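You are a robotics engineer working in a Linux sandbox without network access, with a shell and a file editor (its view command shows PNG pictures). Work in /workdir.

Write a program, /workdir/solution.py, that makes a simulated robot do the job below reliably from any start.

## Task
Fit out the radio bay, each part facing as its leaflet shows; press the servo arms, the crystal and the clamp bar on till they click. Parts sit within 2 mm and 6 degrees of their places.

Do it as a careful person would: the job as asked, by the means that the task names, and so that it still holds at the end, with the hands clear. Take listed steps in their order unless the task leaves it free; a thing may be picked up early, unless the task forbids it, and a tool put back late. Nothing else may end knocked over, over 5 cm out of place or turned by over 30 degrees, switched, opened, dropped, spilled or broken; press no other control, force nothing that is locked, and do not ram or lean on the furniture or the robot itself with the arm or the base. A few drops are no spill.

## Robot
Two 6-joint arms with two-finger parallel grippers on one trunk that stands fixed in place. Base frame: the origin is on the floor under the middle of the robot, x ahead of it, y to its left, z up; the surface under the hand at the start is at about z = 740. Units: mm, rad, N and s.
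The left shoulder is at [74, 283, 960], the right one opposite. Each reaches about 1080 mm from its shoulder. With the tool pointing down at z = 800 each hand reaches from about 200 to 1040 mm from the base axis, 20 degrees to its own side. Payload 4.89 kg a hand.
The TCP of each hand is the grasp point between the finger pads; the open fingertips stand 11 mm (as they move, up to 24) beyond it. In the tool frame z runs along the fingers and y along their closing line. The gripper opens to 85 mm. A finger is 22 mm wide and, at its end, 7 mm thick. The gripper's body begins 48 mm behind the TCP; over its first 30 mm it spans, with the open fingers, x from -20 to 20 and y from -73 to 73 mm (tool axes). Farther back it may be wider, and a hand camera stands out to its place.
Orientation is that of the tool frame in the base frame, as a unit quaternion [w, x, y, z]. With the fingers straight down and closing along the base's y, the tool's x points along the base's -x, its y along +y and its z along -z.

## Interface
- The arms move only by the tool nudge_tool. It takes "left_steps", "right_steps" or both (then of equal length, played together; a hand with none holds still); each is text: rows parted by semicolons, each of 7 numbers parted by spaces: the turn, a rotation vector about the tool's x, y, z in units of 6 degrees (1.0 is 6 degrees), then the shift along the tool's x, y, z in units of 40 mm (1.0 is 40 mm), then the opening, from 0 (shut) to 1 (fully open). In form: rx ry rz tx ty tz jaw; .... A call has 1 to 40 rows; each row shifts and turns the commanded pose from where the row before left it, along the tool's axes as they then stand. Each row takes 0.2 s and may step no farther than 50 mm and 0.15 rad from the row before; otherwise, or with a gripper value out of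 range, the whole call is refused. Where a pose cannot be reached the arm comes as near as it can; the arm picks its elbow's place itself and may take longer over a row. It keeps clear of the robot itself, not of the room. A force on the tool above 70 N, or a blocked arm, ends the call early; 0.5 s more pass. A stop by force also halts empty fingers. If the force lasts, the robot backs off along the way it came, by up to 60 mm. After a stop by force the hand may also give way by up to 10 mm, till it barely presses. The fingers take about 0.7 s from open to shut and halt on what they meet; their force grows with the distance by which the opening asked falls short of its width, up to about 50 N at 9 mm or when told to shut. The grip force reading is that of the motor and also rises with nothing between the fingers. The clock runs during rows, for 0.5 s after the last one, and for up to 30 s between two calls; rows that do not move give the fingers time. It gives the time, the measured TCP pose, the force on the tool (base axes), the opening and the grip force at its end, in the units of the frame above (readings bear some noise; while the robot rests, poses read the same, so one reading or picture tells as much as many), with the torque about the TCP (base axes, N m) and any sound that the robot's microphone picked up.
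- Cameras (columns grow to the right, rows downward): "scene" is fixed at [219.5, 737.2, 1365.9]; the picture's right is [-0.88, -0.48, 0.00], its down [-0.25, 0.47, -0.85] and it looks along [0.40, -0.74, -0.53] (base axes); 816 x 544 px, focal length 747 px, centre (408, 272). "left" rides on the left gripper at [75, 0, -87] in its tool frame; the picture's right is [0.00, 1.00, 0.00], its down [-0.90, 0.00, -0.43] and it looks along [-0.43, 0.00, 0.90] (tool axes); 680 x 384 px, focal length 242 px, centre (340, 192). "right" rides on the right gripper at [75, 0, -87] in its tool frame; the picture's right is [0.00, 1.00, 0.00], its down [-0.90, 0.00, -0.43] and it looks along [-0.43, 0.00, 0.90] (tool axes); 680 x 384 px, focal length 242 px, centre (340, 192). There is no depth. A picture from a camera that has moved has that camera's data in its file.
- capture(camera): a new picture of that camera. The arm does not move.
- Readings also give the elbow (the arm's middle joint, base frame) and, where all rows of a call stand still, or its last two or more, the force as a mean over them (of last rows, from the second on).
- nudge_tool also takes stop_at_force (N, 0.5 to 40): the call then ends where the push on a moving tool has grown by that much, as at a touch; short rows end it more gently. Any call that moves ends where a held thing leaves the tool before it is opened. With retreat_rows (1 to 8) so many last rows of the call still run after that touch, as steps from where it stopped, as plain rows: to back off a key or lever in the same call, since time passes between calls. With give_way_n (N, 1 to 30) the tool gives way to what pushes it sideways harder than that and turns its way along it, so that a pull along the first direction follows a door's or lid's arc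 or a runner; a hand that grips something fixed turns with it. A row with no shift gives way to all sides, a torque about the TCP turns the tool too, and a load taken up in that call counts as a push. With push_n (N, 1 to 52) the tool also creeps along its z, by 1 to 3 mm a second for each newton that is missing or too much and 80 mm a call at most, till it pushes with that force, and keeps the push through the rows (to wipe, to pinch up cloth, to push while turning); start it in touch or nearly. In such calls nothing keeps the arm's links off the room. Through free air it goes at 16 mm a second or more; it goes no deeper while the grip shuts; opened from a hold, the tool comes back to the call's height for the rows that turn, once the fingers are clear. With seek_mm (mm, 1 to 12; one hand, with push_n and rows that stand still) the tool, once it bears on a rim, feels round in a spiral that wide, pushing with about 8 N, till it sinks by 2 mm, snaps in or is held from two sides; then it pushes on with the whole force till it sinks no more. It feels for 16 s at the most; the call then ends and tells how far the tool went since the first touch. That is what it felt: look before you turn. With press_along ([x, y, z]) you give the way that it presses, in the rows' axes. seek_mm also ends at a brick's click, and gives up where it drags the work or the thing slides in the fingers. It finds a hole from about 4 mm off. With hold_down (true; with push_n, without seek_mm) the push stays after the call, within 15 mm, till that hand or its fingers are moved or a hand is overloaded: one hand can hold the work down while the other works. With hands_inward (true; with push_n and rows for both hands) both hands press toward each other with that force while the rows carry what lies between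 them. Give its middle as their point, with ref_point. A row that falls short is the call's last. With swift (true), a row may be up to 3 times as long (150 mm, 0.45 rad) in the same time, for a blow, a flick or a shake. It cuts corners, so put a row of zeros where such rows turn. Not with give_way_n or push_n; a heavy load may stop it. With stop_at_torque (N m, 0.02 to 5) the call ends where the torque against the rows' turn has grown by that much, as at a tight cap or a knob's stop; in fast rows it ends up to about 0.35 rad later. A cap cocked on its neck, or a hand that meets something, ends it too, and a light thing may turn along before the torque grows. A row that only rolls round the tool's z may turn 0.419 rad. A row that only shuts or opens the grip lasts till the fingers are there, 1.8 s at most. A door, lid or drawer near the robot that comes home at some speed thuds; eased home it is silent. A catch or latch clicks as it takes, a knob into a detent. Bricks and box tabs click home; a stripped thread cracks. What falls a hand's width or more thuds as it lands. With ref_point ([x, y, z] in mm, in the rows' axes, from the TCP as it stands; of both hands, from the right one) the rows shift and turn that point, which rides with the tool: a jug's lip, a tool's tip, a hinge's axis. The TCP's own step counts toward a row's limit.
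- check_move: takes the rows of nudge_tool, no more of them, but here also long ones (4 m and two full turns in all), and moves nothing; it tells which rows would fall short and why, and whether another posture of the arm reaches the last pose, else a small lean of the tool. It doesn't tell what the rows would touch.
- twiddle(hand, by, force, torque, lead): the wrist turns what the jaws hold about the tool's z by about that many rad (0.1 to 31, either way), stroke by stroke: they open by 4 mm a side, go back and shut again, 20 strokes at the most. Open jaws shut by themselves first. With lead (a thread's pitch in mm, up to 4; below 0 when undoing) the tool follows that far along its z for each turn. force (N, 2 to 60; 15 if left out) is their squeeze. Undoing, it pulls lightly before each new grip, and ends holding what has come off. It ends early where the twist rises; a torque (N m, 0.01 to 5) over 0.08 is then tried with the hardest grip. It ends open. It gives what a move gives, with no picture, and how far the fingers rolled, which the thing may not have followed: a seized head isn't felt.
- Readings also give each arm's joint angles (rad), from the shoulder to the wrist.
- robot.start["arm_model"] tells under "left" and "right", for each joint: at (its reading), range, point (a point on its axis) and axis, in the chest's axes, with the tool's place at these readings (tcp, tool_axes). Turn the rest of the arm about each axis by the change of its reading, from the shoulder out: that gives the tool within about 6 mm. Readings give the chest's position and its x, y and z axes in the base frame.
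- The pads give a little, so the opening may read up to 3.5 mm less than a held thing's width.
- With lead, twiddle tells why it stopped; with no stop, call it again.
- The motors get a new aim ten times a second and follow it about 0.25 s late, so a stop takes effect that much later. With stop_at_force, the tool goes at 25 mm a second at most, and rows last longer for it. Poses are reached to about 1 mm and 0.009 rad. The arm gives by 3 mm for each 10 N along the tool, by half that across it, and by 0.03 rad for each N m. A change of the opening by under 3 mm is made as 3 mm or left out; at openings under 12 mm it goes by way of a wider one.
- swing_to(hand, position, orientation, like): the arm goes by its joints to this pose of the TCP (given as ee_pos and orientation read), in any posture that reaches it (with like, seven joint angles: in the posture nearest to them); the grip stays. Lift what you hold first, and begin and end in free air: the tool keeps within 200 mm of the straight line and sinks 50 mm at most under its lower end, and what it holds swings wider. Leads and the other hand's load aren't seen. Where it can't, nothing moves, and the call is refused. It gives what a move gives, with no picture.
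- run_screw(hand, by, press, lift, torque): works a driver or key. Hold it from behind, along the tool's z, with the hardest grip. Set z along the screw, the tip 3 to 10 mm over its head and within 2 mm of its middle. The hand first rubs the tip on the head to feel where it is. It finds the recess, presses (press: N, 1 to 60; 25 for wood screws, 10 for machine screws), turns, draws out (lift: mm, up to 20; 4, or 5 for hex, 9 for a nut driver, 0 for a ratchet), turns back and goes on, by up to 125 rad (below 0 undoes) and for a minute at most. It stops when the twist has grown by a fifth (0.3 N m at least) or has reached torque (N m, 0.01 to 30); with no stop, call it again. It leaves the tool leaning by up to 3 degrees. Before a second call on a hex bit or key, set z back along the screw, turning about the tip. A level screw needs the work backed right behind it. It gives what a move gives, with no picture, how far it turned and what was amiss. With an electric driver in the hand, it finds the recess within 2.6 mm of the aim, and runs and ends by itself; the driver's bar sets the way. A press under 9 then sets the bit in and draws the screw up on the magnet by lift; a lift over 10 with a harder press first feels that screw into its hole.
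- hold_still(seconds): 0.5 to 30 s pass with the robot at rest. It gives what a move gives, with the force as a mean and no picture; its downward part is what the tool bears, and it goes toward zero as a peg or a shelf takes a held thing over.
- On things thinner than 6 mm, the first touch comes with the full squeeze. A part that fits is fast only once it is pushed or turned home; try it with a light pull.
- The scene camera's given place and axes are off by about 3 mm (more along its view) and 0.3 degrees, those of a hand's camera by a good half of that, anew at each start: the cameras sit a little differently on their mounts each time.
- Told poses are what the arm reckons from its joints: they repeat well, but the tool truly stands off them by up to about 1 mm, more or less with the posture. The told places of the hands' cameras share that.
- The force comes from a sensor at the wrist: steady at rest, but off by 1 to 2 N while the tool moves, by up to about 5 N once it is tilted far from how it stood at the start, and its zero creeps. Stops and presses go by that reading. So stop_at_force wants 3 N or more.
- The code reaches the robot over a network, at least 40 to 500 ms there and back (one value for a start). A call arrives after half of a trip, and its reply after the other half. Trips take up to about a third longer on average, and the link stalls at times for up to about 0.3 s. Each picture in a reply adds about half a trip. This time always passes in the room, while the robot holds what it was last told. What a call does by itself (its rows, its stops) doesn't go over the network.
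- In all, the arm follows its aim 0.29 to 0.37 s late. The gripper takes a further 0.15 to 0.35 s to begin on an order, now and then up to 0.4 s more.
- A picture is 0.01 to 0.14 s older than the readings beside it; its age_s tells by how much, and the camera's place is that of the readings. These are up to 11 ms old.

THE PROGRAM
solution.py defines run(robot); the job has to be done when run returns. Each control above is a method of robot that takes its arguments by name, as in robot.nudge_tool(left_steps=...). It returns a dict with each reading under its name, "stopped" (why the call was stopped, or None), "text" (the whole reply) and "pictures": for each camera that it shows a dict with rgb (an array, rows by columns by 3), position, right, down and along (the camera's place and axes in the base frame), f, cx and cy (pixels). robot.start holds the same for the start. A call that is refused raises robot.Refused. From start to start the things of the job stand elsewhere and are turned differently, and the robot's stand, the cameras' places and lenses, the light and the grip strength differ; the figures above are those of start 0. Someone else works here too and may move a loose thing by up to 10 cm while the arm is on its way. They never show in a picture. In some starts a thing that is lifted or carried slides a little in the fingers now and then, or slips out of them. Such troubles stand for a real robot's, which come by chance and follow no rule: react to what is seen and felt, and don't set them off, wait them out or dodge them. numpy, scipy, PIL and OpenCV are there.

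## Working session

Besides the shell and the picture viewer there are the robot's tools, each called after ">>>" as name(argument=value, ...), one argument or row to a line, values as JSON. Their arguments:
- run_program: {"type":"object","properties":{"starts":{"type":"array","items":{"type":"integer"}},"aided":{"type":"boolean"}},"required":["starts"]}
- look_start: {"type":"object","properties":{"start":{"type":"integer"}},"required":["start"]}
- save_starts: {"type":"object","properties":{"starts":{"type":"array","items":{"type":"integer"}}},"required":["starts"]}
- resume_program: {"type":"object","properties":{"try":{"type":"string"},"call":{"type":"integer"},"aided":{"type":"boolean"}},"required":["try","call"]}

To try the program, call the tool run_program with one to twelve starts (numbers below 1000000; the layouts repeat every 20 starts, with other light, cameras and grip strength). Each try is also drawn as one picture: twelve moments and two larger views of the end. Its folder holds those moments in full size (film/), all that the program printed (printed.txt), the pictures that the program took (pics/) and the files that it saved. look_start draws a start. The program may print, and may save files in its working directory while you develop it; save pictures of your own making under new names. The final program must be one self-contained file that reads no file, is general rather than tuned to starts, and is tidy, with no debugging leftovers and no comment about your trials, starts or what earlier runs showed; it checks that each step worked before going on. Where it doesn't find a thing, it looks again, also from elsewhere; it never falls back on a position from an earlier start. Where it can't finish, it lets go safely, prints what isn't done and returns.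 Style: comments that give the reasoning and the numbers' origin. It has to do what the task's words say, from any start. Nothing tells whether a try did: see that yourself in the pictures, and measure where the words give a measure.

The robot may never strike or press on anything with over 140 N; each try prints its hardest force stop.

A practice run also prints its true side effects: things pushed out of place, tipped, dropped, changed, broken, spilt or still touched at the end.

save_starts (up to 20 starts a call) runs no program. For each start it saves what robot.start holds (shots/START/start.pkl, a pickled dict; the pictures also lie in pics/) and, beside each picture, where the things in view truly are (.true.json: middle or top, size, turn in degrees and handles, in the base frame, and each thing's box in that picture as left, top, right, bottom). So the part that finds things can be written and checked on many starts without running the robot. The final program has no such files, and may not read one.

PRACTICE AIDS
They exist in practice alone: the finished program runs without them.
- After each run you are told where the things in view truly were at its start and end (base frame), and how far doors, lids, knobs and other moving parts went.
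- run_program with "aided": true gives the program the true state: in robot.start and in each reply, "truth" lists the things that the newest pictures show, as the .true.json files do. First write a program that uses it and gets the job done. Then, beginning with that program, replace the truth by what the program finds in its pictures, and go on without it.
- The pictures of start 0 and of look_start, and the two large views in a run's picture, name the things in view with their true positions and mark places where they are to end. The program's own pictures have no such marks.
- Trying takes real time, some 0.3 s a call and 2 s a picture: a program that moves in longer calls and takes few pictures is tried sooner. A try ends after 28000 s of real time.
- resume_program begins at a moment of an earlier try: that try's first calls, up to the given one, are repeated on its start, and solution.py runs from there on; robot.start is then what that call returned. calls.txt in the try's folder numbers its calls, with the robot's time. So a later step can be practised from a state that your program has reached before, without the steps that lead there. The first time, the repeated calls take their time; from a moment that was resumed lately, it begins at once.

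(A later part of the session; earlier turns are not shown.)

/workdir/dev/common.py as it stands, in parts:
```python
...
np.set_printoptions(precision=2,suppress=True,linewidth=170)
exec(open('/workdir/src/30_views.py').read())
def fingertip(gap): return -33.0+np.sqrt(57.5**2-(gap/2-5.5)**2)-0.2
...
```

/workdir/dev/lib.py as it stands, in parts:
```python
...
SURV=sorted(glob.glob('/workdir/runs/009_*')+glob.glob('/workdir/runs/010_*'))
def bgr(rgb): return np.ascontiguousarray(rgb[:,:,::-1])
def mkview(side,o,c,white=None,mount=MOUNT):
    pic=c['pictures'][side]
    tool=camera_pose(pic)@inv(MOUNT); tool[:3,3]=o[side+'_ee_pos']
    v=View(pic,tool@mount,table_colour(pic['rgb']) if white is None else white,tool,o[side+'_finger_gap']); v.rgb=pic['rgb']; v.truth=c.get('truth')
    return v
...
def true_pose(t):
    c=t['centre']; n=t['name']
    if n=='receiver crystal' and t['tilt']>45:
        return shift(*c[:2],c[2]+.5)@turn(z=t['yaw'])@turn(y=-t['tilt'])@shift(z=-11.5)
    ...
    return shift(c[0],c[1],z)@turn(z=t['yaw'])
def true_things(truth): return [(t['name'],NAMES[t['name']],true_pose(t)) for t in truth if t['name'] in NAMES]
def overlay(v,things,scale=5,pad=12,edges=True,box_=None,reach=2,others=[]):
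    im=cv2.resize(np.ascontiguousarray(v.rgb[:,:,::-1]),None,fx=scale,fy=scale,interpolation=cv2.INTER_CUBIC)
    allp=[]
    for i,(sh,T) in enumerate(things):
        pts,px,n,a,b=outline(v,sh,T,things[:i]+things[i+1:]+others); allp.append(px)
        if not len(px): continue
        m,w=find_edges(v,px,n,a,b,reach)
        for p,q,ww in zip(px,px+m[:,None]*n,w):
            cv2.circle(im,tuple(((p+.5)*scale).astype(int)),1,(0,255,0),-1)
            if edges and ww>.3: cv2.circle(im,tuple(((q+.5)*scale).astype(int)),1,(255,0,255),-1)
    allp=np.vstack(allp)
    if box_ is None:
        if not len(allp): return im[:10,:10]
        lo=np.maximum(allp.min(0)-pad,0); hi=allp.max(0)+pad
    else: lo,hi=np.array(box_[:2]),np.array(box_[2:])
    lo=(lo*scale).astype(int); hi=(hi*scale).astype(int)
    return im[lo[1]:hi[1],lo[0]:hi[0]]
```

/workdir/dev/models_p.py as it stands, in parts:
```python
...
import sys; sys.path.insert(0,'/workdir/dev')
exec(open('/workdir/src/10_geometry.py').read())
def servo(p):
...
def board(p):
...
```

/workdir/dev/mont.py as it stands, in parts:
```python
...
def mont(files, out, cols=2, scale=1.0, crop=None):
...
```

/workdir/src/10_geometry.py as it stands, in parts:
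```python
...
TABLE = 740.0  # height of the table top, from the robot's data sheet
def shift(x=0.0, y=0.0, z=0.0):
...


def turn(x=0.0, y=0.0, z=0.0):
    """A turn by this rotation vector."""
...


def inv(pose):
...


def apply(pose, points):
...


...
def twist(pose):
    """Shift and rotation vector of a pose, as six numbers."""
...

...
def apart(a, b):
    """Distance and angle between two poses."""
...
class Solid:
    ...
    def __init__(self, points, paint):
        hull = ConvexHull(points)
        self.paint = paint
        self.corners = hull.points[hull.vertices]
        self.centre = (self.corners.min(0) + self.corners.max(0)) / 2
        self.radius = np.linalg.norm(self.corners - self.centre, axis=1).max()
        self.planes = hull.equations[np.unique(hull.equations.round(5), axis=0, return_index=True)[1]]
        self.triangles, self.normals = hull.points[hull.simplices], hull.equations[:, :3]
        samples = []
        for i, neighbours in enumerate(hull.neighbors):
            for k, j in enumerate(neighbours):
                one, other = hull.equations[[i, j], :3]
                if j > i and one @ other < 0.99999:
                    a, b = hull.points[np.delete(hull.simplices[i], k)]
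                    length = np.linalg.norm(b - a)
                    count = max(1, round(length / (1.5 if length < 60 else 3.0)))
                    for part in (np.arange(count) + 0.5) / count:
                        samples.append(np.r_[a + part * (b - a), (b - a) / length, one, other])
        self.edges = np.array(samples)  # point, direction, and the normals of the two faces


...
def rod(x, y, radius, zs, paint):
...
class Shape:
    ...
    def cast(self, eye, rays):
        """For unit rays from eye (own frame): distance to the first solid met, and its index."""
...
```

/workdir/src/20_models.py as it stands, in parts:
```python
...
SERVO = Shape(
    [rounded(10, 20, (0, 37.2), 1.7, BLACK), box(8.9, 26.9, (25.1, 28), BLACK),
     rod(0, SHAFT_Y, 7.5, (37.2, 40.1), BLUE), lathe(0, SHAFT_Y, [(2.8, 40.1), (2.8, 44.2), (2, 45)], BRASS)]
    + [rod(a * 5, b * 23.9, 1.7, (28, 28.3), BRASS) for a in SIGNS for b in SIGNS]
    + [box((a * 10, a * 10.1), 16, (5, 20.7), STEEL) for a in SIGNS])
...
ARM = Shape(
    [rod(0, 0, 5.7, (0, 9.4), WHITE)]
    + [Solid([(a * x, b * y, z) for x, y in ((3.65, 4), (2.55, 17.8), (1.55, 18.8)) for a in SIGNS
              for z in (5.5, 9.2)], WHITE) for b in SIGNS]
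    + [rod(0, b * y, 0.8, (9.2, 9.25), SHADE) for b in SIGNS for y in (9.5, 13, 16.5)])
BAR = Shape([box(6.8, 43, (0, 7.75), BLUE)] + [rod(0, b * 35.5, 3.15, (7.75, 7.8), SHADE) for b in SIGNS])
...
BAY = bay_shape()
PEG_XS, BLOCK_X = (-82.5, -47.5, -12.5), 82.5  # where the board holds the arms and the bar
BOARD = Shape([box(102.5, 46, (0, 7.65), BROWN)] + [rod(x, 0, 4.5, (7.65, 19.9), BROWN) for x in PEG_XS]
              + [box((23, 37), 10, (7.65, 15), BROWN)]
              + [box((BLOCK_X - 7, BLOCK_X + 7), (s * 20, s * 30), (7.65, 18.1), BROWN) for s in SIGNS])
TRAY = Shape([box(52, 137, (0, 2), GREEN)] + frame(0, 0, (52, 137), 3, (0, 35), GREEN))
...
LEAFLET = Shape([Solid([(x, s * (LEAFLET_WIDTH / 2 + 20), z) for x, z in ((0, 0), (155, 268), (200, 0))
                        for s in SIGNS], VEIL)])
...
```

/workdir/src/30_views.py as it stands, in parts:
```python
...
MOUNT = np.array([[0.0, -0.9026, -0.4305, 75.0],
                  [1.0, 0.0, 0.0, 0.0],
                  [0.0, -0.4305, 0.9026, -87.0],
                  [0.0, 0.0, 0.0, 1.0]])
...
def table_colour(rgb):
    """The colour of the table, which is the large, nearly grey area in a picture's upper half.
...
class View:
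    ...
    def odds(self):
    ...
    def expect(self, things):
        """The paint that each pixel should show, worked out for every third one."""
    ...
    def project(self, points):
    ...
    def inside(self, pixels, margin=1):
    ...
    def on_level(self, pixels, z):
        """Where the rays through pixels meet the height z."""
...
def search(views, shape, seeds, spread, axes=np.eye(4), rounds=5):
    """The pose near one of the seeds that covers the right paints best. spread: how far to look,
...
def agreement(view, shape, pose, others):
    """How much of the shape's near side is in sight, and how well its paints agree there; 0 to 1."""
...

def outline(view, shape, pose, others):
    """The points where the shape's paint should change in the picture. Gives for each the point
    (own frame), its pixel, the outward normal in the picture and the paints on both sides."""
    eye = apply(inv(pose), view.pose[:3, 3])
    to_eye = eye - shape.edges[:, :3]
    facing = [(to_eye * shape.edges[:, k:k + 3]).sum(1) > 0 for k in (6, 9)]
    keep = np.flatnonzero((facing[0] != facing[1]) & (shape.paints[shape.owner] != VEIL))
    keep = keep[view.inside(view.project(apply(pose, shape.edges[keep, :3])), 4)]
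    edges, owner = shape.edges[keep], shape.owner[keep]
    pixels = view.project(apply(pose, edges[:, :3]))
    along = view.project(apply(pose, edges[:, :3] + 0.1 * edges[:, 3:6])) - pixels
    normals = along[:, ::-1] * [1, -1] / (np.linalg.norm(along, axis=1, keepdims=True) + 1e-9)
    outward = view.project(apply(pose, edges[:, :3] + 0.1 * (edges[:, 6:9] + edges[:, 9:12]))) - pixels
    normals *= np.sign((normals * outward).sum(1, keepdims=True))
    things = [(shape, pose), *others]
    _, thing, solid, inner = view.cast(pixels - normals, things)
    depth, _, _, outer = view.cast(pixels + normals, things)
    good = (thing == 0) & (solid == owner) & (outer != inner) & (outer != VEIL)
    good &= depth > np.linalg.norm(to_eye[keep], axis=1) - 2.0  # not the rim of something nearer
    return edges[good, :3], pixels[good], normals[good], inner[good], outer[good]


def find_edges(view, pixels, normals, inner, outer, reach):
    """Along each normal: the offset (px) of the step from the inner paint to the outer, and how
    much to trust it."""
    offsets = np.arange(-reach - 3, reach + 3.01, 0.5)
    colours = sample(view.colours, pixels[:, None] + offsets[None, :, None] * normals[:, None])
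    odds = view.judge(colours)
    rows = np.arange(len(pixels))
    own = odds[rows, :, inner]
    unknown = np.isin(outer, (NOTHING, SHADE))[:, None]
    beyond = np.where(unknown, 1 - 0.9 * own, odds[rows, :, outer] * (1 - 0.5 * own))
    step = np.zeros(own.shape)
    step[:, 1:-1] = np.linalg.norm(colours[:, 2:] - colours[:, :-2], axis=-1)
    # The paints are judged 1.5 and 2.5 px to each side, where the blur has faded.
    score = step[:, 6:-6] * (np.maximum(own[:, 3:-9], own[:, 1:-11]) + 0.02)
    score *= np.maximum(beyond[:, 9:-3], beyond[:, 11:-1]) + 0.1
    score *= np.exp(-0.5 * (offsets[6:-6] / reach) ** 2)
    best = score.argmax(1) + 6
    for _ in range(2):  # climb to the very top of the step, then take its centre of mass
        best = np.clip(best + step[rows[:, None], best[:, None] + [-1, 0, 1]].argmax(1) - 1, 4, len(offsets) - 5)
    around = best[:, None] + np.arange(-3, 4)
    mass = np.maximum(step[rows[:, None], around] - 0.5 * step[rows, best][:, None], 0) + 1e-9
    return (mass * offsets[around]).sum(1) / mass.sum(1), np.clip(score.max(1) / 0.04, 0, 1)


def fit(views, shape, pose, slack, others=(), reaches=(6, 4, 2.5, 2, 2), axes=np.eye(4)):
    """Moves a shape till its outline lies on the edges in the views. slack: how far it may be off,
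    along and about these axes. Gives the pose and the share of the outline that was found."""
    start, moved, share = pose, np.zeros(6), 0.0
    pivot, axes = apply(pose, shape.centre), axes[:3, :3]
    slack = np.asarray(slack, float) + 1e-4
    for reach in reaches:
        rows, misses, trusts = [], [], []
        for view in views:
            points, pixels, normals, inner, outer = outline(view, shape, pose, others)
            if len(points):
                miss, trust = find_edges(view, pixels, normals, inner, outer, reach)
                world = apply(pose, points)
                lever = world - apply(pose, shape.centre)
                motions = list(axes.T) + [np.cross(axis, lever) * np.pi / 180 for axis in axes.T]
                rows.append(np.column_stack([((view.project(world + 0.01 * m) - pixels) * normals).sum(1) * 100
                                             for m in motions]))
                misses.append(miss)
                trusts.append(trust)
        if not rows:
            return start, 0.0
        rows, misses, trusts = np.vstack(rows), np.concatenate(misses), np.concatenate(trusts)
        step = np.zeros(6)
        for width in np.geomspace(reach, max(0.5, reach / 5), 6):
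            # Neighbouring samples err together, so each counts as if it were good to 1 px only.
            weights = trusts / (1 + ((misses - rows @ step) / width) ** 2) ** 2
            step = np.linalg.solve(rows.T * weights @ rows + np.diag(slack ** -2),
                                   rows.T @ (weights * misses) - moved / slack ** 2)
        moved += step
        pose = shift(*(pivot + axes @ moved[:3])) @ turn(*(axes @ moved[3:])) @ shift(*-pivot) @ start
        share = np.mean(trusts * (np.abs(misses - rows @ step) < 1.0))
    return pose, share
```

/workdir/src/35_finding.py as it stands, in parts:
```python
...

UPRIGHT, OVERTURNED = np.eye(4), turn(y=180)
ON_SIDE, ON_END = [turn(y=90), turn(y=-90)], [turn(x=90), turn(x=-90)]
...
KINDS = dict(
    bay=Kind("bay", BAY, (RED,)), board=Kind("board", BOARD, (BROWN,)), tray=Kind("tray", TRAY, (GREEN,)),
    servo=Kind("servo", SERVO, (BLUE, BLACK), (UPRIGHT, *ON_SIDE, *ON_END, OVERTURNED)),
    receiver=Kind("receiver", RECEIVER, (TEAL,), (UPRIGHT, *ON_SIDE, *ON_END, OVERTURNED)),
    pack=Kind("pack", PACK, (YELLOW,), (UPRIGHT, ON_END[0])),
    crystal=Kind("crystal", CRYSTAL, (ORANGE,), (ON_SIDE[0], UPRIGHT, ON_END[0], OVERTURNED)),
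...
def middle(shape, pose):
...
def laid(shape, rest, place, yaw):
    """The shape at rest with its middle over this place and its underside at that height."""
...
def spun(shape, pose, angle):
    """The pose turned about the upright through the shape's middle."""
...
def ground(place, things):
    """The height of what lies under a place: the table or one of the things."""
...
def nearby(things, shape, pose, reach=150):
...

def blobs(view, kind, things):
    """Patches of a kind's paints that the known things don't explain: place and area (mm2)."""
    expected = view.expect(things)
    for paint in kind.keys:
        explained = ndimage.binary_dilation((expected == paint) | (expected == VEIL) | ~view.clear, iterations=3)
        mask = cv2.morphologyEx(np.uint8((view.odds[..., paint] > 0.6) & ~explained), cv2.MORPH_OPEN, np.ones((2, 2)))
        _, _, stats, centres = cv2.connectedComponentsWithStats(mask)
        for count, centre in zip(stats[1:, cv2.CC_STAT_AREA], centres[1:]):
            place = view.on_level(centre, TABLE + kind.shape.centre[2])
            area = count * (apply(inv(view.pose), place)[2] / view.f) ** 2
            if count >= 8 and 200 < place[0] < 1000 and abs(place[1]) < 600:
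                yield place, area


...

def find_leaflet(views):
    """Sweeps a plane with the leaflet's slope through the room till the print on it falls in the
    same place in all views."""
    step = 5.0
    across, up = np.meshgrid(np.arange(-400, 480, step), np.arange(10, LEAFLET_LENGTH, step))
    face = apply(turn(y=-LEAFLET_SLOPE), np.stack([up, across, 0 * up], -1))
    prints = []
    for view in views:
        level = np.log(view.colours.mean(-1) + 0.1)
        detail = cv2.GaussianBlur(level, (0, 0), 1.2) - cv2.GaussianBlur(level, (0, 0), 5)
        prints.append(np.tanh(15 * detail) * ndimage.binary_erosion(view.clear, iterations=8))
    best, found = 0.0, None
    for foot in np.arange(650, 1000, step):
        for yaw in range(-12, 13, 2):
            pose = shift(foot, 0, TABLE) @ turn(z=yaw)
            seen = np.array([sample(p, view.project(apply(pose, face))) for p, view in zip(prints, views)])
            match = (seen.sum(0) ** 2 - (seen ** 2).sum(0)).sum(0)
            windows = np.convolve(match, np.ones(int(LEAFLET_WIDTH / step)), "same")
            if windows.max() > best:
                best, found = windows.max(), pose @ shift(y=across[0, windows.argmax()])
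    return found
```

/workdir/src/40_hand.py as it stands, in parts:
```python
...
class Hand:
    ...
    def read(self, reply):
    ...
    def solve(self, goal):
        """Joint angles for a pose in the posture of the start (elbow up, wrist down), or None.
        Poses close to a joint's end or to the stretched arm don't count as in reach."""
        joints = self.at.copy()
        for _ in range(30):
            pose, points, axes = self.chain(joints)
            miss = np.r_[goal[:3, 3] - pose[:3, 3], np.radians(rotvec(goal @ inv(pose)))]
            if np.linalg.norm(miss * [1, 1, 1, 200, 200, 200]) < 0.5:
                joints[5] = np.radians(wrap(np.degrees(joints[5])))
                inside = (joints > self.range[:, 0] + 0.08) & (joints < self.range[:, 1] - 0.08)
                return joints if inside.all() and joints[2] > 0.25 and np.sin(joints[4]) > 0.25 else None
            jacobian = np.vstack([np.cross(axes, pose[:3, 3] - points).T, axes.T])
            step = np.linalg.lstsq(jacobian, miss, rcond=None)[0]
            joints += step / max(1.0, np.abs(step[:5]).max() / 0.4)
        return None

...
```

```bash
cd /workdir && python - <<'E'
s=open('src/35_finding.py').read()
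a=s.index('def blobs('); b=s.index('def find_leaflet')
s=s[:a]+'''def patches(view, kind, things):
    """Patches of a kind's paints that the known things don't explain: x, y and area (mm2)."""
    expected = view.expect(things)
    for paint in kind.keys:
        explained = ndimage.binary_dilation((expected == paint) | (expected == VEIL) | ~view.clear, iterations=3)
        mask = ndimage.binary_opening((view.odds[..., paint] > 0.6) & ~explained, np.ones((2, 2)))
        _, _, stats, centres = cv2.connectedComponentsWithStats(np.uint8(mask))
        for count, centre in zip(stats[1:, cv2.CC_STAT_AREA], centres[1:]):
            place = view.on_level(centre, TABLE + kind.shape.centre[2])
            area = count * (apply(inv(view.pose), place)[2] / view.f) ** 2
            if count >= 8 and area < 3 * kind.shape.radius ** 2 and 200 < place[0] < 1000 and abs(place[1]) < 600:
                yield place[0], place[1], area


def quality(views, shape, pose, things):
    """How well both paints and outline agree, 0 to 1, over the views that show the shape."""
    weights, marks = [0.05], [0.0]
    for view in views:
        seen, agree = agreement(view, shape, pose, things)
        _, pixels, normals, inner, outer = outline(view, shape, pose, things)
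        if seen > 0.2 and len(pixels) > 10:
            miss, trust = find_edges(view, pixels, normals, inner, outer, 2.5)
            weights.append(seen ** 2)
            marks.append(agree * np.mean(trust * (np.abs(miss) < 1.5)))
    return np.average(marks, weights=weights)


def best_views(views, place):
    views = [view for view in views if view.inside(view.project(place))]
    return sorted(views, key=lambda view: np.linalg.norm(view.pose[:3, 3] - place))[:4]


def track(views, shape, pose, things, spread=8, angle=6):
    """Finds a shape near a pose, as if slid on its support. Gives its pose and the quality."""
    views, things = best_views(views, middle(shape, pose)), nearby(things, shape, pose)
    if not views:
        return pose, 0.0
    pose, _ = search(views, shape, [pose], [spread, spread, 0, 0, 0, angle])
    pose, _ = fit(views, shape, pose, [4, 4, 0, 0, 0, 6], things, reaches=(4, 2.5, 2))
    return pose, quality(views, shape, pose, things)


def locate(views, kind, place, things):
    """The pose and quality of a kind that lies somehow near a place (x, y)."""
    shape = kind.shape
    supports = [thing for thing in things if thing[0] in (BAY, BOARD, TRAY)]
    floor = np.r_[place, ground(place, supports) if len(kind.rests) > 1 else TABLE]
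    views, spread = best_views(views, floor), max(12, shape.radius / 2)
    best = (np.eye(4), 0.0)
    for rest in kind.rests if views else ():
        seeds = [laid(shape, rest, floor, yaw) for yaw in range(0, 360, 30)]
        pose, gain = search(views, shape, seeds, [spread, spread, 0, 0, 0, 15])
        if gain > 0:
            # Most things look nearly the same when turned end for end, so both ways are tried.
            trials = [track(views, shape, spun(shape, pose, yaw), things) for yaw in (0, 180)]
            best = max([best, *trials], key=lambda trial: trial[1])
        if best[1] > SURE:
            break
    return best


def find(views, kind, count, things):
    """Up to count poses of a kind that isn't among the known things."""
    spots = np.array([spot for view in views for spot in patches(view, kind, things)]).reshape(-1, 3)
    shape, found = kind.shape, []
    for _ in range(count + 6):
        if not len(spots) or sum(mark > SURE for _, mark in found) == count:
            break
        near = np.linalg.norm(spots[:, None, :2] - spots[:, :2], axis=-1) < max(15, 0.6 * shape.radius)
        cluster = near[(near @ np.sqrt(spots[:, 2])).argmax()]
        pose, mark = locate(views, kind, np.average(spots[cluster, :2], 0, spots[cluster, 2]), things)
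        spots = spots[~cluster]
        if DEBUG: print('      cand',kind.name,middle(shape,pose),'%.2f'%mark)
        taken = [(shape, p) for p, _ in found] + [thing for thing in things if thing[0] is shape]
        if mark > LIKELY and all(np.linalg.norm(middle(*thing) - middle(shape, pose)) > 15 for thing in taken):
            found.append((pose, mark))
            spots = spots[np.linalg.norm(spots[:, :2] - middle(shape, pose)[:2], axis=1) > shape.radius]
    return [pose for pose, _ in sorted(found, key=lambda trial: -trial[1])[:count]]


'''+s[b:]
s=s.replace("UPRIGHT, OVERTURNED =","SURE, LIKELY = 0.55, 0.3\nDEBUG=False\nUPRIGHT, OVERTURNED =")
open('src/35_finding.py','w').write(s)
E
cat > dev/t11.py <<'E'
exec(open('/workdir/dev/lib.py').read())
TN={'bay':'radio bay','board':'small parts board','tray':'green scrap tray','servo':'standard servo','receiver':'radio receiver','pack':'receiver pack','crystal':'receiver crystal','arm':'servo arm','bar':'clamp bar'}
def mid(kind,p): return middle(kind.shape,p)
for d in [x for x in SURV if x[-3:] in sys.argv[1:]]:
    st,log=pickle.load(open(d+'/log.pkl','rb'))
    white={s:table_colour(c['pictures'][s]['rgb']) for n,s,o,c in log if n=='A'}
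    V=[mkview(s,o,c,white[s]) for n,s,o,c in log[:6]]
    TR={(t['name'],tuple(t['centre'])):t for t in st['truth']+[t for l in log[:6] for t in l[3]['truth']]}.values()
    things=[(LEAFLET,find_leaflet([V[1],V[3],V[4],V[5]]))]
    out=d[-3:]; t00=time.time()
    for name in ('bay','board','tray','bar','arm','servo','receiver','pack','crystal'):
        kind=KINDS[name]; t0=time.time()
        tr=[true_pose(t) for t in TR if t['name']==TN[name]]
        if name in('bar','arm'):
            ps=[]
            for x,z in ([(BLOCK_X,18.1)] if name=='bar' else [(x,19.9) for x in PEG_XS]):
                ps.append(max([track(V,kind.shape,board@turn(z=a)@shift(x,0,z),things,4,4) for a in (0,180)],key=lambda t:t[1])[0])
        else: ps=find(V,kind,3 if name=='servo' else 1,things)
        if name=='board': board=ps[0]
        out+=' |%s'%name
        if len(ps)<len(tr): out+=' MISSING'
        for p in ps:
            T=min(tr,key=lambda T:np.linalg.norm(mid(kind,T)-mid(kind,p))); e=np.linalg.norm(mid(kind,T)-mid(kind,p)); a=apart(T,p)[1]
            if name in('tray','bar','arm','pack','crystal'): a=min(a,apart(T@turn(z=180),p)[1])
            out+=' %.2f'%quality(best_views(V,mid(kind,p)),kind.shape,p,things)+('' if e<3 and a<5 else '(%.0f,%.0f)'%(e,a))
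        things+=[(kind.shape,p) for p in ps]
    print(out,'%.0fs'%(time.time()-t00),flush=True)
E
export OMP_NUM_THREADS=1 OPENBLAS_NUM_THREADS=1
python dev/t11.py 100 101 102 103 rt4 105 106 107 108 109 > /tmp/a.txt 2>&1 & python dev/t11.py 110 111 112 113 114 115 116 117 118 119 > /tmp/b.txt 2>&1; wait; cat /tmp/a.txt /tmp/b.txt
```

```text
100 |bay 0.56 |board 0.32(20,180) |tray 0.58 |bar 0.07(11,2) |arm 0.04(27,0) 0.19 0.23 |servo 0.51 0.48 0.45 |receiver 0.64 |pack 0.75 |crystal 0.60 25s
101 |bay 0.77 |board 0.64 |tray 0.42(4,1) |bar 0.56 |arm 0.15 0.15 0.15 |servo 0.72 0.64 0.44 |receiver 0.76 |pack 0.64 |crystal 0.80 14s
102 |bay 0.74 |board 0.69(2,180) |tray 0.51 |bar 0.82 |arm 0.27 0.27 0.28 |servo MISSING 0.65 0.65 |receiver 0.71 |pack 0.84 |crystal 0.85 21s
103 |bay 0.41 |board 0.43(1,179) |tray 0.52 |bar 0.52(5,0) |arm 0.26(3,0) 0.27(4,0) 0.26(4,0) |servo 0.68 0.53 0.40 |receiver 0.61 |pack 0.52(4,0) |crystal 0.63 23s
105 |bay 0.69 |board 0.69(1,180) |tray 0.57(6,0) |bar 0.60(3,0) |arm 0.29 0.31 0.29 |servo 0.72 0.68 0.67 |receiver 0.67 |pack 0.83 |crystal 0.65 10s
106 |bay 0.80 |board 0.61(1,179) |tray 0.60 |bar 0.84 |arm 0.36(4,1) 0.30 0.36(4,0) |servo 0.81 0.72 0.72 |receiver 0.66 |pack 0.89 |crystal 0.85(4,0) 23s
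107 |bay 0.55(3,0) |board 0.52(2,180) |tray 0.51(11,0) |bar 0.69 |arm 0.24 0.23 0.24 |servo MISSING 0.46 0.38(2,9) |receiver 0.65 |pack 0.58 |crystal 0.52(2,8) 32s
108 |bay 0.56 |board 0.49(17,179) |tray 0.51 |bar 0.42(6,0) |arm 0.32(6,0) 0.27(6,0) 0.28(6,0) |servo 0.76(3,1) 0.66(4,1) 0.44(4,7) |receiver 0.73 |pack 0.81 |crystal 0.67(5,0) 16s
109 |bay 0.60 |board 0.64(0,180) |tray 0.59(5,0) |bar 0.60(3,0) |arm 0.24 0.24 0.25 |servo 0.60 0.55 0.45 |receiver 0.60 |pack 0.70 |crystal 0.63(10,146) 28s
rt4 |bay 0.69 |board 0.67(1,180) |tray 0.51(5,0) |bar 0.79 |arm 0.17 0.19 0.21(2,7) |servo 0.62 0.62 0.59 |receiver 0.81 |pack 0.79 |crystal 0.79 9s
110 |bay 0.78 |board 0.69 |tray 0.54 |bar 0.86 |arm 0.29 0.29 0.27 |servo 0.64 0.63 0.61 |receiver 0.63 |pack 0.89 |crystal 0.78 9s
111 |bay 0.80 |board 0.63(1,179) |tray 0.66(5,0) |bar 0.79 |arm 0.30 0.31 0.31 |servo 0.76 0.75 0.71 |receiver 0.64 |pack 0.95 |crystal 0.65 9s
112 |bay 0.78 |board 0.60 |tray 0.54 |bar 0.55(4,0) |arm 0.15(2,7) 0.18 0.18(1,11) |servo 0.76 0.68 0.63 |receiver 0.70 |pack 0.61 |crystal 0.55 8s
113 |bay 0.69 |board 0.70(0,180) |tray 0.44 |bar 0.93 |arm 0.32 0.28 0.28 |servo 0.63 0.60 0.49 |receiver 0.76 |pack 0.94 |crystal 0.85 19s
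114 |bay 0.77 |board 0.68 |tray 0.70 |bar 0.91 |arm 0.24(2,6) 0.28 0.25 |servo 0.61 0.64 0.63 |receiver 0.78 |pack 0.88 |crystal 0.67 9s
115 |bay 0.63 |board 0.62 |tray 0.68(3,1) |bar 0.67 |arm 0.25 0.22 0.22 |servo MISSING 0.73 0.65 |receiver 0.62 |pack 0.77 |crystal 0.68 25s
116 |bay 0.62 |board 0.67(4,179) |tray 0.59(6,0) |bar 0.80 |arm 0.21(3,0) 0.27 0.27 |servo 0.72(4,0) 0.58(3,0) 0.50(4,0) |receiver 0.72 |pack 0.82(3,1) |crystal 0.71(4,0) 19s
117 |bay 0.67 |board 0.60(1,180) |tray 0.68(4,0) |bar 0.70 |arm 0.27 0.31 0.26 |servo 0.73 0.65 0.63 |receiver 0.68 |pack 0.72 |crystal 0.57 11s
118 |bay 0.68 |board 0.69 |tray 0.56(5,0) |bar 0.85 |arm 0.21 0.22 0.24 |servo 0.68 0.62 0.50 |receiver 0.68 |pack 0.74 |crystal 0.56 17s
119 |bay 0.78 |board 0.65 |tray 0.56(7,0) |bar 0.85 |arm 0.19(2,9) 0.19(2,9) 0.20 |servo 0.60(3,0) 0.57(4,0) 0.42(3,0) |receiver 0.76 |pack 0.92 |crystal 0.57 15s
```

```bash
cd /workdir && cat >> dev/lib.py <<'E'
TN={'bay':'radio bay','board':'small parts board','tray':'green scrap tray','servo':'standard servo','receiver':'radio receiver','pack':'receiver pack','crystal':'receiver crystal','arm':'servo arm','bar':'clamp bar'}
def load_survey(tag,calib=True):
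    d=[x for x in SURV if x[-3:]==tag][0]
    st,log=pickle.load(open(d+'/log.pkl','rb'))
    white={s:table_colour(c['pictures'][s]['rgb']) for n,s,o,c in log if n=='A'}
    mount={}
    for n,s,o,c in log:
        if n=='A':
            v=mkview(s,o,c,white[s]); pose,sh=fit([v],v.fingers[0],v.tool,[1.5,1.5,1.5,.01,.01,.01]); mount[s]=inv(pose)@v.pose if calib else MOUNT
            load_survey.cal[s]=(twist(inv(v.tool)@pose)[:3],sh)
    V=[mkview(s,o,c,white[s],mount[s]) for n,s,o,c in log]
    TR=list({(t['name'],tuple(t['centre'])):t for t in st['truth']+[t for l in log[:6] for t in l[3]['truth']]}.values())
    return V,TR,log
load_survey.cal={}
E
cat > dev/t12.py <<'E'
exec(open('/workdir/dev/lib.py').read())
ims=[]
for tag in ('102','107','115'):
    V,TR,log=load_survey(tag); print(load_survey.cal)
    print([t['centre'] for t in TR if 'standard' in t['name']])
    for v in V[:2]:
        im=bgr(v.rgb).copy()
        for n,s,T in true_things(TR):
            if s is SERVO: cv2.circle(im,tuple(v.project(middle(s,T)).astype(int)),25,(0,255,0),1)
        ims.append(im)
mont(ims,'dev/m1.png',2)
E
python dev/t12.py
```

```text
{'left': (array([1.62, 0.16, 0.82]), np.float64(0.9770879416137669)), 'right': (array([0.07, 0.88, 0.47]), np.float64(0.7560975609756098))}
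[[434.0, 195.0, 762.0], [409.0, 19.0, 762.0], [448.0, 306.0, 762.0]]
{'left': (array([-0.09,  1.73,  1.45]), np.float64(0.9666666666666667)), 'right': (array([-2.32, -0.44,  0.37]), np.float64(0.967741935483871))}
[[508.0, 219.0, 762.0], [826.0, 256.0, 762.0], [860.0, 97.0, 762.0]]
{'left': (array([ 1.51,  0.93, -0.61]), np.float64(0.9383606660000308)), 'right': (array([ 1.82, -0.9 , -0.95]), np.float64(0.9253731343283582))}
[[574.0, 313.0, 762.0], [692.0, 226.0, 762.0], [419.0, 289.0, 762.0]]
```

View /workdir/dev/m1.png

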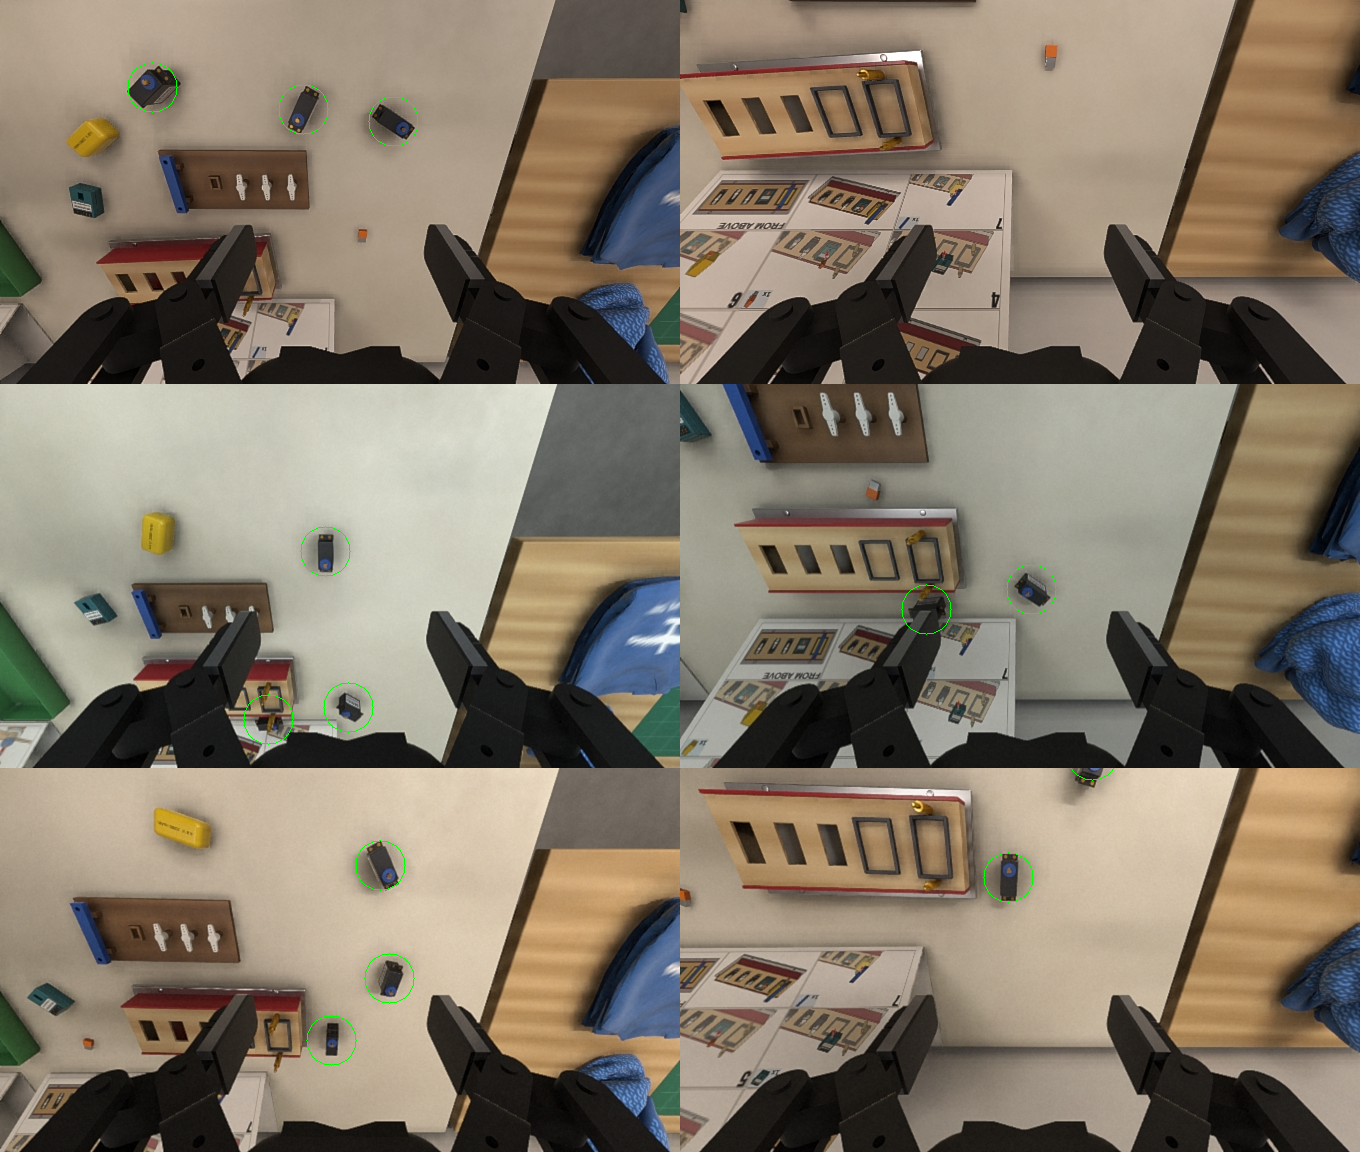

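```bash
cd /workdir && cat > dev/t12.py <<'E'
exec(open('/workdir/dev/lib.py').read())
DEBUG=True
for tag in ('102','107','115'):
    V,TR,log=load_survey(tag); V=V[:6]
    things=[(LEAFLET,find_leaflet([V[1],V[3],V[4],V[5]]))]+[(s,T) for n,s,T in true_things(TR) if s in (BAY,BOARD,BAR)]
    print([t['centre'] for t in TR if 'standard' in t['name']])
    find(V,KINDS['servo'],3,things)
ims=[]
for tag in ('101','112','118'):
    V,TR,log=load_survey(tag)
    th=[(s,T) for n,s,T in true_things(TR)]
    for s,T in th:
        if s is ARM:
            oth=[x for x in th if x[1] is not T]
            p,q=track(V[:6],ARM,T,oth,4,4); print(twist(inv(T)@p),q,[np.round(agreement(v,ARM,p,oth),2) for v in best_views(V[:6],T[:3,3])])
    for v in (V[0],V[7]):
        arms=[(ARM,track([v],ARM,T,[x for x in th if x[1] is not T],4,4)[0]) for s,T in th if s is ARM]
        ims.append(overlay(v,arms,5 if v is V[0] else 3,others=[x for x in th if x[0] is BOARD]))
mont(ims,'dev/m1.png',2)
E
python dev/t12.py
```

```text
[[434.0, 195.0, 762.0], [409.0, 19.0, 762.0], [448.0, 306.0, 762.0]]
      cand servo [408.61  18.38 762.5 ] 0.74
      cand servo [434.49 193.95 762.5 ] 0.74
      cand servo [ 0.   0.  22.5] 0.00
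      cand servo [ 0.   0.  22.5] 0.00
      cand servo [ 922.95 -418.33  762.5 ] 0.10
      cand servo [ 0.   0.  22.5] 0.00
      cand servo [ 987.63 -438.45  762.5 ] 0.21
      cand servo [ 0.   0.  22.5] 0.00
      cand servo [ 923.87 -417.81  762.5 ] 0.11
[[508.0, 219.0, 762.0], [826.0, 256.0, 762.0], [860.0, 97.0, 762.0]]
      cand servo [826.79 256.79 762.5 ] 0.54
      cand servo [ 0.   0.  22.5] 0.00
      cand servo [860.14  97.13 762.5 ] 0.47
      cand servo [508.51 219.38 762.5 ] 0.49
      cand servo [ 0.   0.  22.5] 0.00
      cand servo [ 0.   0.  22.5] 0.00
      cand servo [ 0.   0.  22.5] 0.00
      cand servo [ 0.   0.  22.5] 0.00
      cand servo [ 0.   0.  22.5] 0.00
[[574.0, 313.0, 762.0], [692.0, 226.0, 762.0], [419.0, 289.0, 762.0]]
      cand servo [692.19 226.73 762.5 ] 0.67
      cand servo [574.3  314.36 762.5 ] 0.75
      cand servo [ 0.   0.  22.5] 0.00
      cand servo [957.64 128.33 762.5 ] 0.15
      cand servo [ 0.   0.  22.5] 0.00
      cand servo [ 0.   0.  22.5] 0.00
      cand servo [ 0.   0.  22.5] 0.00
      cand servo [ 0.   0.  22.5] 0.00
      cand servo [419.13 290.52 762.5 ] 0.67
[ 0.55  0.1   0.    0.    0.   -3.81] 0.21389771641292335 [array([0.99, 0.66]), array([0.98, 0.73])]
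[-0.49  0.02  0.    0.   -0.   -0.1 ] 0.1795952524535544 [array([0.99, 0.72]), array([0.99, 0.57])]
[ 1.63 -0.15  0.    0.   -0.   -6.02] 0.1791463611213238 [array([0.99, 0.66]), array([0.99, 0.59])]
[-1.58  0.32  0.    0.   -0.   -7.14] 0.1717040240854641 [array([0.99, 0.65]), array([0.99, 0.68])]
[0.8  0.42 0.   0.   0.   0.12] 0.17775007198201098 [array([0.99, 0.83]), array([0.99, 0.5 ])]
[-0.11 -0.1   0.    0.    0.    5.2 ] 0.16506393731569477 [array([0.99, 0.68]), array([0.99, 0.59])]
[-3.13  0.7  -0.   -0.   -0.   -1.11] 0.2265098537450739 [array([0.98, 0.49]), array([0.99, 0.68])]
[-3.84  0.79  0.   -0.   -0.   -1.03] 0.21255048419800956 [array([0.98, 0.42]), array([0.99, 0.67])]
[-3.54  1.   -0.    0.   -0.   -2.08] 0.20777633388413835 [array([0.98, 0.42]), array([0.99, 0.71])]
```

View /workdir/dev/m1.png

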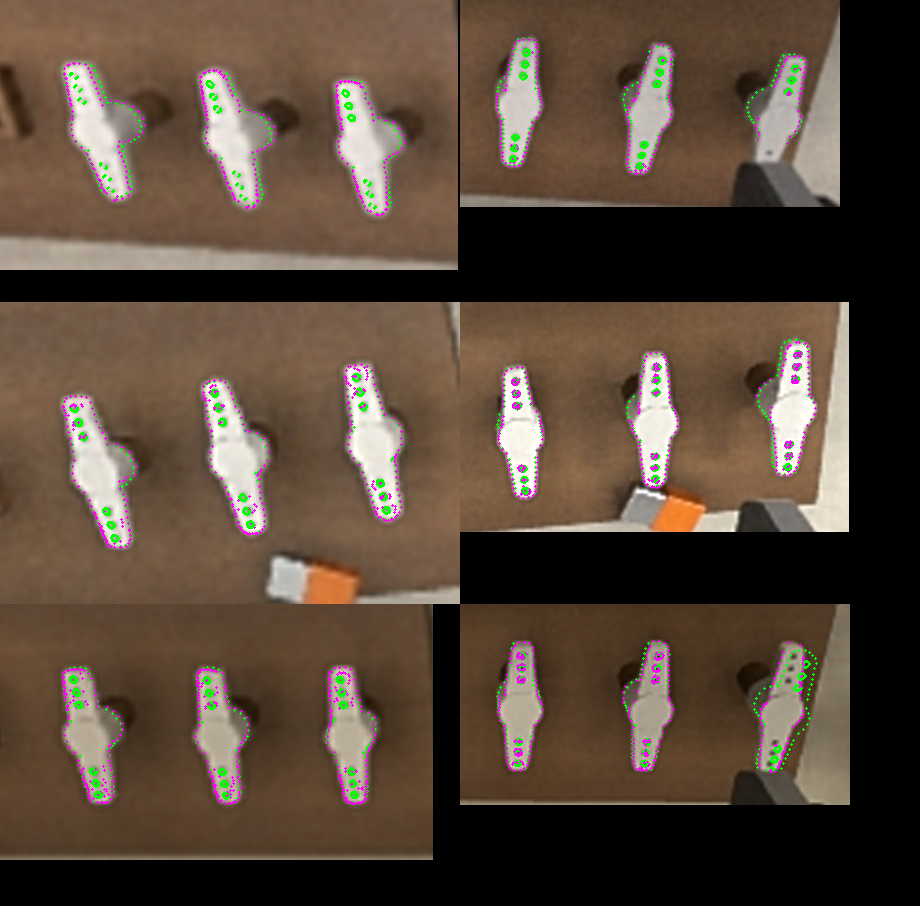

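```bash
cd /workdir && python - <<'E'
s=open('src/10_geometry.py').read()
s=s.replace("samples.append(np.r_[a + part * (b - a), (b - a) / length, one, other])","samples.append(np.r_[a + part * (b - a), (b - a) / count, one, other])")
s=s.replace("# point, direction, and the normals of the two faces","# point, its stretch of the edge, and the normals of the two faces")
open('src/10_geometry.py','w').write(s)
s=open('src/20_models.py').read()
s=s.replace("    [rod(0, 0, 5.7, (0, 9.4), WHITE)]","    [rod(0, 0, 5.7, (0, 5.5), STEEL), rod(0, 0, 5.7, (5.5, 9.4), WHITE)]  # the hub looks grey in the blades' shade")
open('src/20_models.py','w').write(s)
s=open('src/30_views.py').read()
a=s.index('def outline('); b=s.index('def find_edges')
s=s[:a]+'''def outline(view, shape, pose, others):
    """The points where the shape's paint should change in the picture. Gives for each the point
    (own frame), its weight, its pixel, the outward normal in the picture and the paints on both sides."""
    eye = apply(inv(pose), view.pose[:3, 3])
    to_eye = eye - shape.edges[:, :3]
    facing = [(to_eye * shape.edges[:, k:k + 3]).sum(1) > 0 for k in (6, 9)]
    keep = np.flatnonzero((facing[0] != facing[1]) & (shape.paints[shape.owner] != VEIL))
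    keep = keep[view.inside(view.project(apply(pose, shape.edges[keep, :3])), 4)]
    edges, owner = shape.edges[keep], shape.owner[keep]
    pixels = view.project(apply(pose, edges[:, :3]))
    along = view.project(apply(pose, edges[:, :3] + edges[:, 3:6])) - pixels
    lengths = np.linalg.norm(along, axis=1) + 1e-9
    normals = along[:, ::-1] * [1, -1] / lengths[:, None]
    outward = view.project(apply(pose, edges[:, :3] + 0.1 * (edges[:, 6:9] + edges[:, 9:12]))) - pixels
    normals *= np.sign((normals * outward).sum(1, keepdims=True))
    things = [(shape, pose), *others]
    _, thing, solid, inner = view.cast(pixels - normals, things)
    depth, _, _, outer = view.cast(pixels + normals, things)
    good = (thing == 0) & (solid == owner) & (outer != inner) & (outer != VEIL)
    good &= depth > np.linalg.norm(to_eye[keep], axis=1) - 2.0  # not the rim of something nearer
    weights = np.minimum(lengths / 2, 1)  # samples less than 2 px apart tell nothing new
    return edges[good, :3], weights[good], pixels[good], normals[good], inner[good], outer[good]


'''+s[b:]
s=s.replace('''        rows, misses, trusts = [], [], []
        for view in views:
            points, pixels, normals, inner, outer = outline(view, shape, pose, others)''','''        rows, misses, trusts, total = [], [], [], 0.0
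        for view in views:
            points, weights, pixels, normals, inner, outer = outline(view, shape, pose, others)''')
s=s.replace("                trusts.append(trust)\n","                trusts.append(trust * weights)\n                total += weights.sum()\n")
s=s.replace("share = np.mean(trusts * (np.abs(misses - rows @ step) < 1.0))","share = trusts @ (np.abs(misses - rows @ step) < 1.0) / total")
open('src/30_views.py','w').write(s)
s=open('src/35_finding.py').read()
s=s.replace("_, pixels, normals, inner, outer = outline(view, shape, pose, things)","_, lengths, pixels, normals, inner, outer = outline(view, shape, pose, things)")
s=s.replace("marks.append(agree * np.mean(trust * (np.abs(miss) < 1.5)))","marks.append(agree * np.average(trust * (np.abs(miss) < 1.5), weights=lengths))")
s=s.replace("for _ in range(count + 6):","for _ in range(30):")
s=s.replace('''    pose, _ = search(views, shape, [pose], [spread, spread, 0, 0, 0, angle])
    pose, _ = fit(views, shape, pose, [4, 4, 0, 0, 0, 6], things, reaches=(4, 2.5, 2))
    return pose, quality(views, shape, pose, things)
''','''    guesses = pose, search(views, shape, [pose], [spread, spread, 0, 0, 0, angle])[0]
    fits = [fit(views, shape, guess, [4, 4, 0, 0, 0, 6], things, reaches=(4, 2.5, 2))[0] for guess in guesses]
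    return max(((p, quality(views, shape, p, things)) for p in fits), key=lambda trial: trial[1])
''')
open('src/35_finding.py','w').write(s)
s=open('dev/lib.py').read()
s=s.replace("pts,px,n,a,b=outline","pts,ww_,px,n,a,b=outline")
open('dev/lib.py','w').write(s)
s=open('dev/t11.py').read()
a=s.index("for d in [x"); b=s.index("    things=[(LEAF")
s=s[:a]+"for d in sys.argv[1:]:\n    V,TR,log=load_survey(d); V=V[:6]\n"+s[b:]
open('dev/t11.py','w').write(s)
E
cat > dev/both.sh <<'E'
#!/bin/bash
export OMP_NUM_THREADS=1 OPENBLAS_NUM_THREADS=1
cd /workdir
python $1 100 101 102 103 rt4 105 106 107 108 109 > /tmp/a.txt 2>&1 & python $1 110 111 112 113 114 115 116 117 118 119 > /tmp/b.txt 2>&1; wait; cat /tmp/a.txt /tmp/b.txt
E
chmod +x dev/both.sh; dev/both.sh dev/t11.py
```

```text
100 |bay 0.79 |board 0.57(0,180) |tray 0.59 |bar 0.80 |arm 0.53 0.53 0.57 |servo 0.62 0.62 0.58 |receiver 0.76 |pack 0.90 |crystal 0.64 12s
101 |bay 0.84 |board 0.67(1,179) |tray 0.46(4,0) |bar 0.63 |arm 0.52 0.50 0.41(2,5) |servo 0.65 0.60 0.57 |receiver 0.77 |pack 0.77 |crystal 0.66 9s
102 |bay 0.85 |board 0.71(1,180) |tray 0.60 |bar 0.84 |arm 0.61 0.61 0.64 |servo 0.74 0.74 0.72 |receiver 0.79 |pack 0.88 |crystal 0.84 28s
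103 |bay 0.78 |board 0.68(0,180) |tray 0.61 |bar 0.83 |arm 0.62 0.61 0.60 |servo 0.77 0.73 0.67 |receiver 0.64 |pack 0.76 |crystal 0.66 10s
rt4 |bay 0.75 |board 0.68(0,180) |tray 0.64(5,0) |bar 0.89 |arm 0.34(1,6) 0.36(1,7) 0.40(2,7) |servo 0.69 0.68 0.66 |receiver 0.82 |pack 0.80 |crystal 0.82 10s
105 |bay 0.83 |board 0.70(0,180) |tray 0.55(5,0) |bar 0.77 |arm 0.54 0.54 0.54 |servo 0.79 0.78 0.77 |receiver 0.75 |pack 0.89 |crystal 0.81 11s
106 |bay 0.87 |board 0.69(1,180) |tray 0.77 |bar 0.91 |arm 0.61 0.62 0.61 |servo 0.82 0.80 0.76 |receiver 0.78 |pack 0.92 |crystal 0.86 24s
107 |bay 0.73 |board 0.61(0,180) |tray 0.55(6,0) |bar 0.89 |arm 0.63 0.57 0.55 |servo 0.58 0.57 0.48 |receiver 0.71 |pack 0.77 |crystal 0.66 38s
108 |bay 0.87 |board 0.76(1,180) |tray 0.50 |bar 0.94 |arm 0.60 0.57 0.62 |servo 0.81 0.80 0.74 |receiver 0.83 |pack 0.95 |crystal 0.77 11s
109 |bay 0.83 |board 0.71 |tray 0.63 |bar 0.92 |arm 0.52 0.52 0.52 |servo 0.64 0.63 0.60 |receiver 0.76 |pack 0.87 |crystal 0.49(8,78) 15s
110 |bay 0.80 |board 0.69 |tray 0.56 |bar 0.91 |arm 0.64 0.59 0.62 |servo 0.66 0.63 0.62 |receiver 0.69 |pack 0.88 |crystal 0.83 11s
111 |bay 0.86 |board 0.70 |tray 0.59 |bar 0.94 |arm 0.62 0.64 0.64 |servo 0.79 0.72 0.78 |receiver 0.81 |pack 0.95 |crystal 0.85 12s
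112 |bay 0.87 |board 0.67(0,180) |tray 0.55 |bar 0.79 |arm 0.45 0.42 0.38 |servo 0.81 0.78 0.73 |receiver 0.69 |pack 0.91 |crystal 0.69 9s
113 |bay 0.84 |board 0.70(0,180) |tray 0.48 |bar 0.94 |arm 0.63 0.58 0.53 |servo 0.73 0.67 0.65 |receiver 0.77 |pack 0.94 |crystal 0.86 10s
114 |bay 0.77 |board 0.70(1,179) |tray 0.63 |bar 0.88 |arm 0.65 0.66 0.62 |servo 0.71 0.75 0.71 |receiver 0.77 |pack 0.95 |crystal 0.80 10s
115 |bay 0.74 |board 0.68 |tray 0.64 |bar 0.87 |arm 0.65 0.58 0.58 |servo 0.75 0.72 0.68 |receiver 0.65 |pack 0.84 |crystal 0.73 18s
116 |bay 0.85 |board 0.69 |tray 0.65 |bar 0.94 |arm 0.61 0.59 0.59 |servo 0.75 0.72 0.71 |receiver 0.79 |pack 0.88 |crystal 0.84 13s
117 |bay 0.85 |board 0.69(0,180) |tray 0.59 |bar 0.81 |arm 0.57 0.58 0.60 |servo 0.76 0.75 0.74 |receiver 0.81 |pack 0.93 |crystal 0.77 12s
118 |bay 0.79 |board 0.67 |tray 0.61 |bar 0.59 |arm 0.28 0.34 0.35 |servo 0.69 0.59 0.57 |receiver 0.68 |pack 0.82 |crystal 0.69 11s
119 |bay 0.87 |board 0.72(2,180) |tray 0.48(5,0) |bar 0.93 |arm 0.59 0.57 0.58 |servo 0.74 0.72 0.70 |receiver 0.74 |pack 0.90 |crystal 0.83 10s
```

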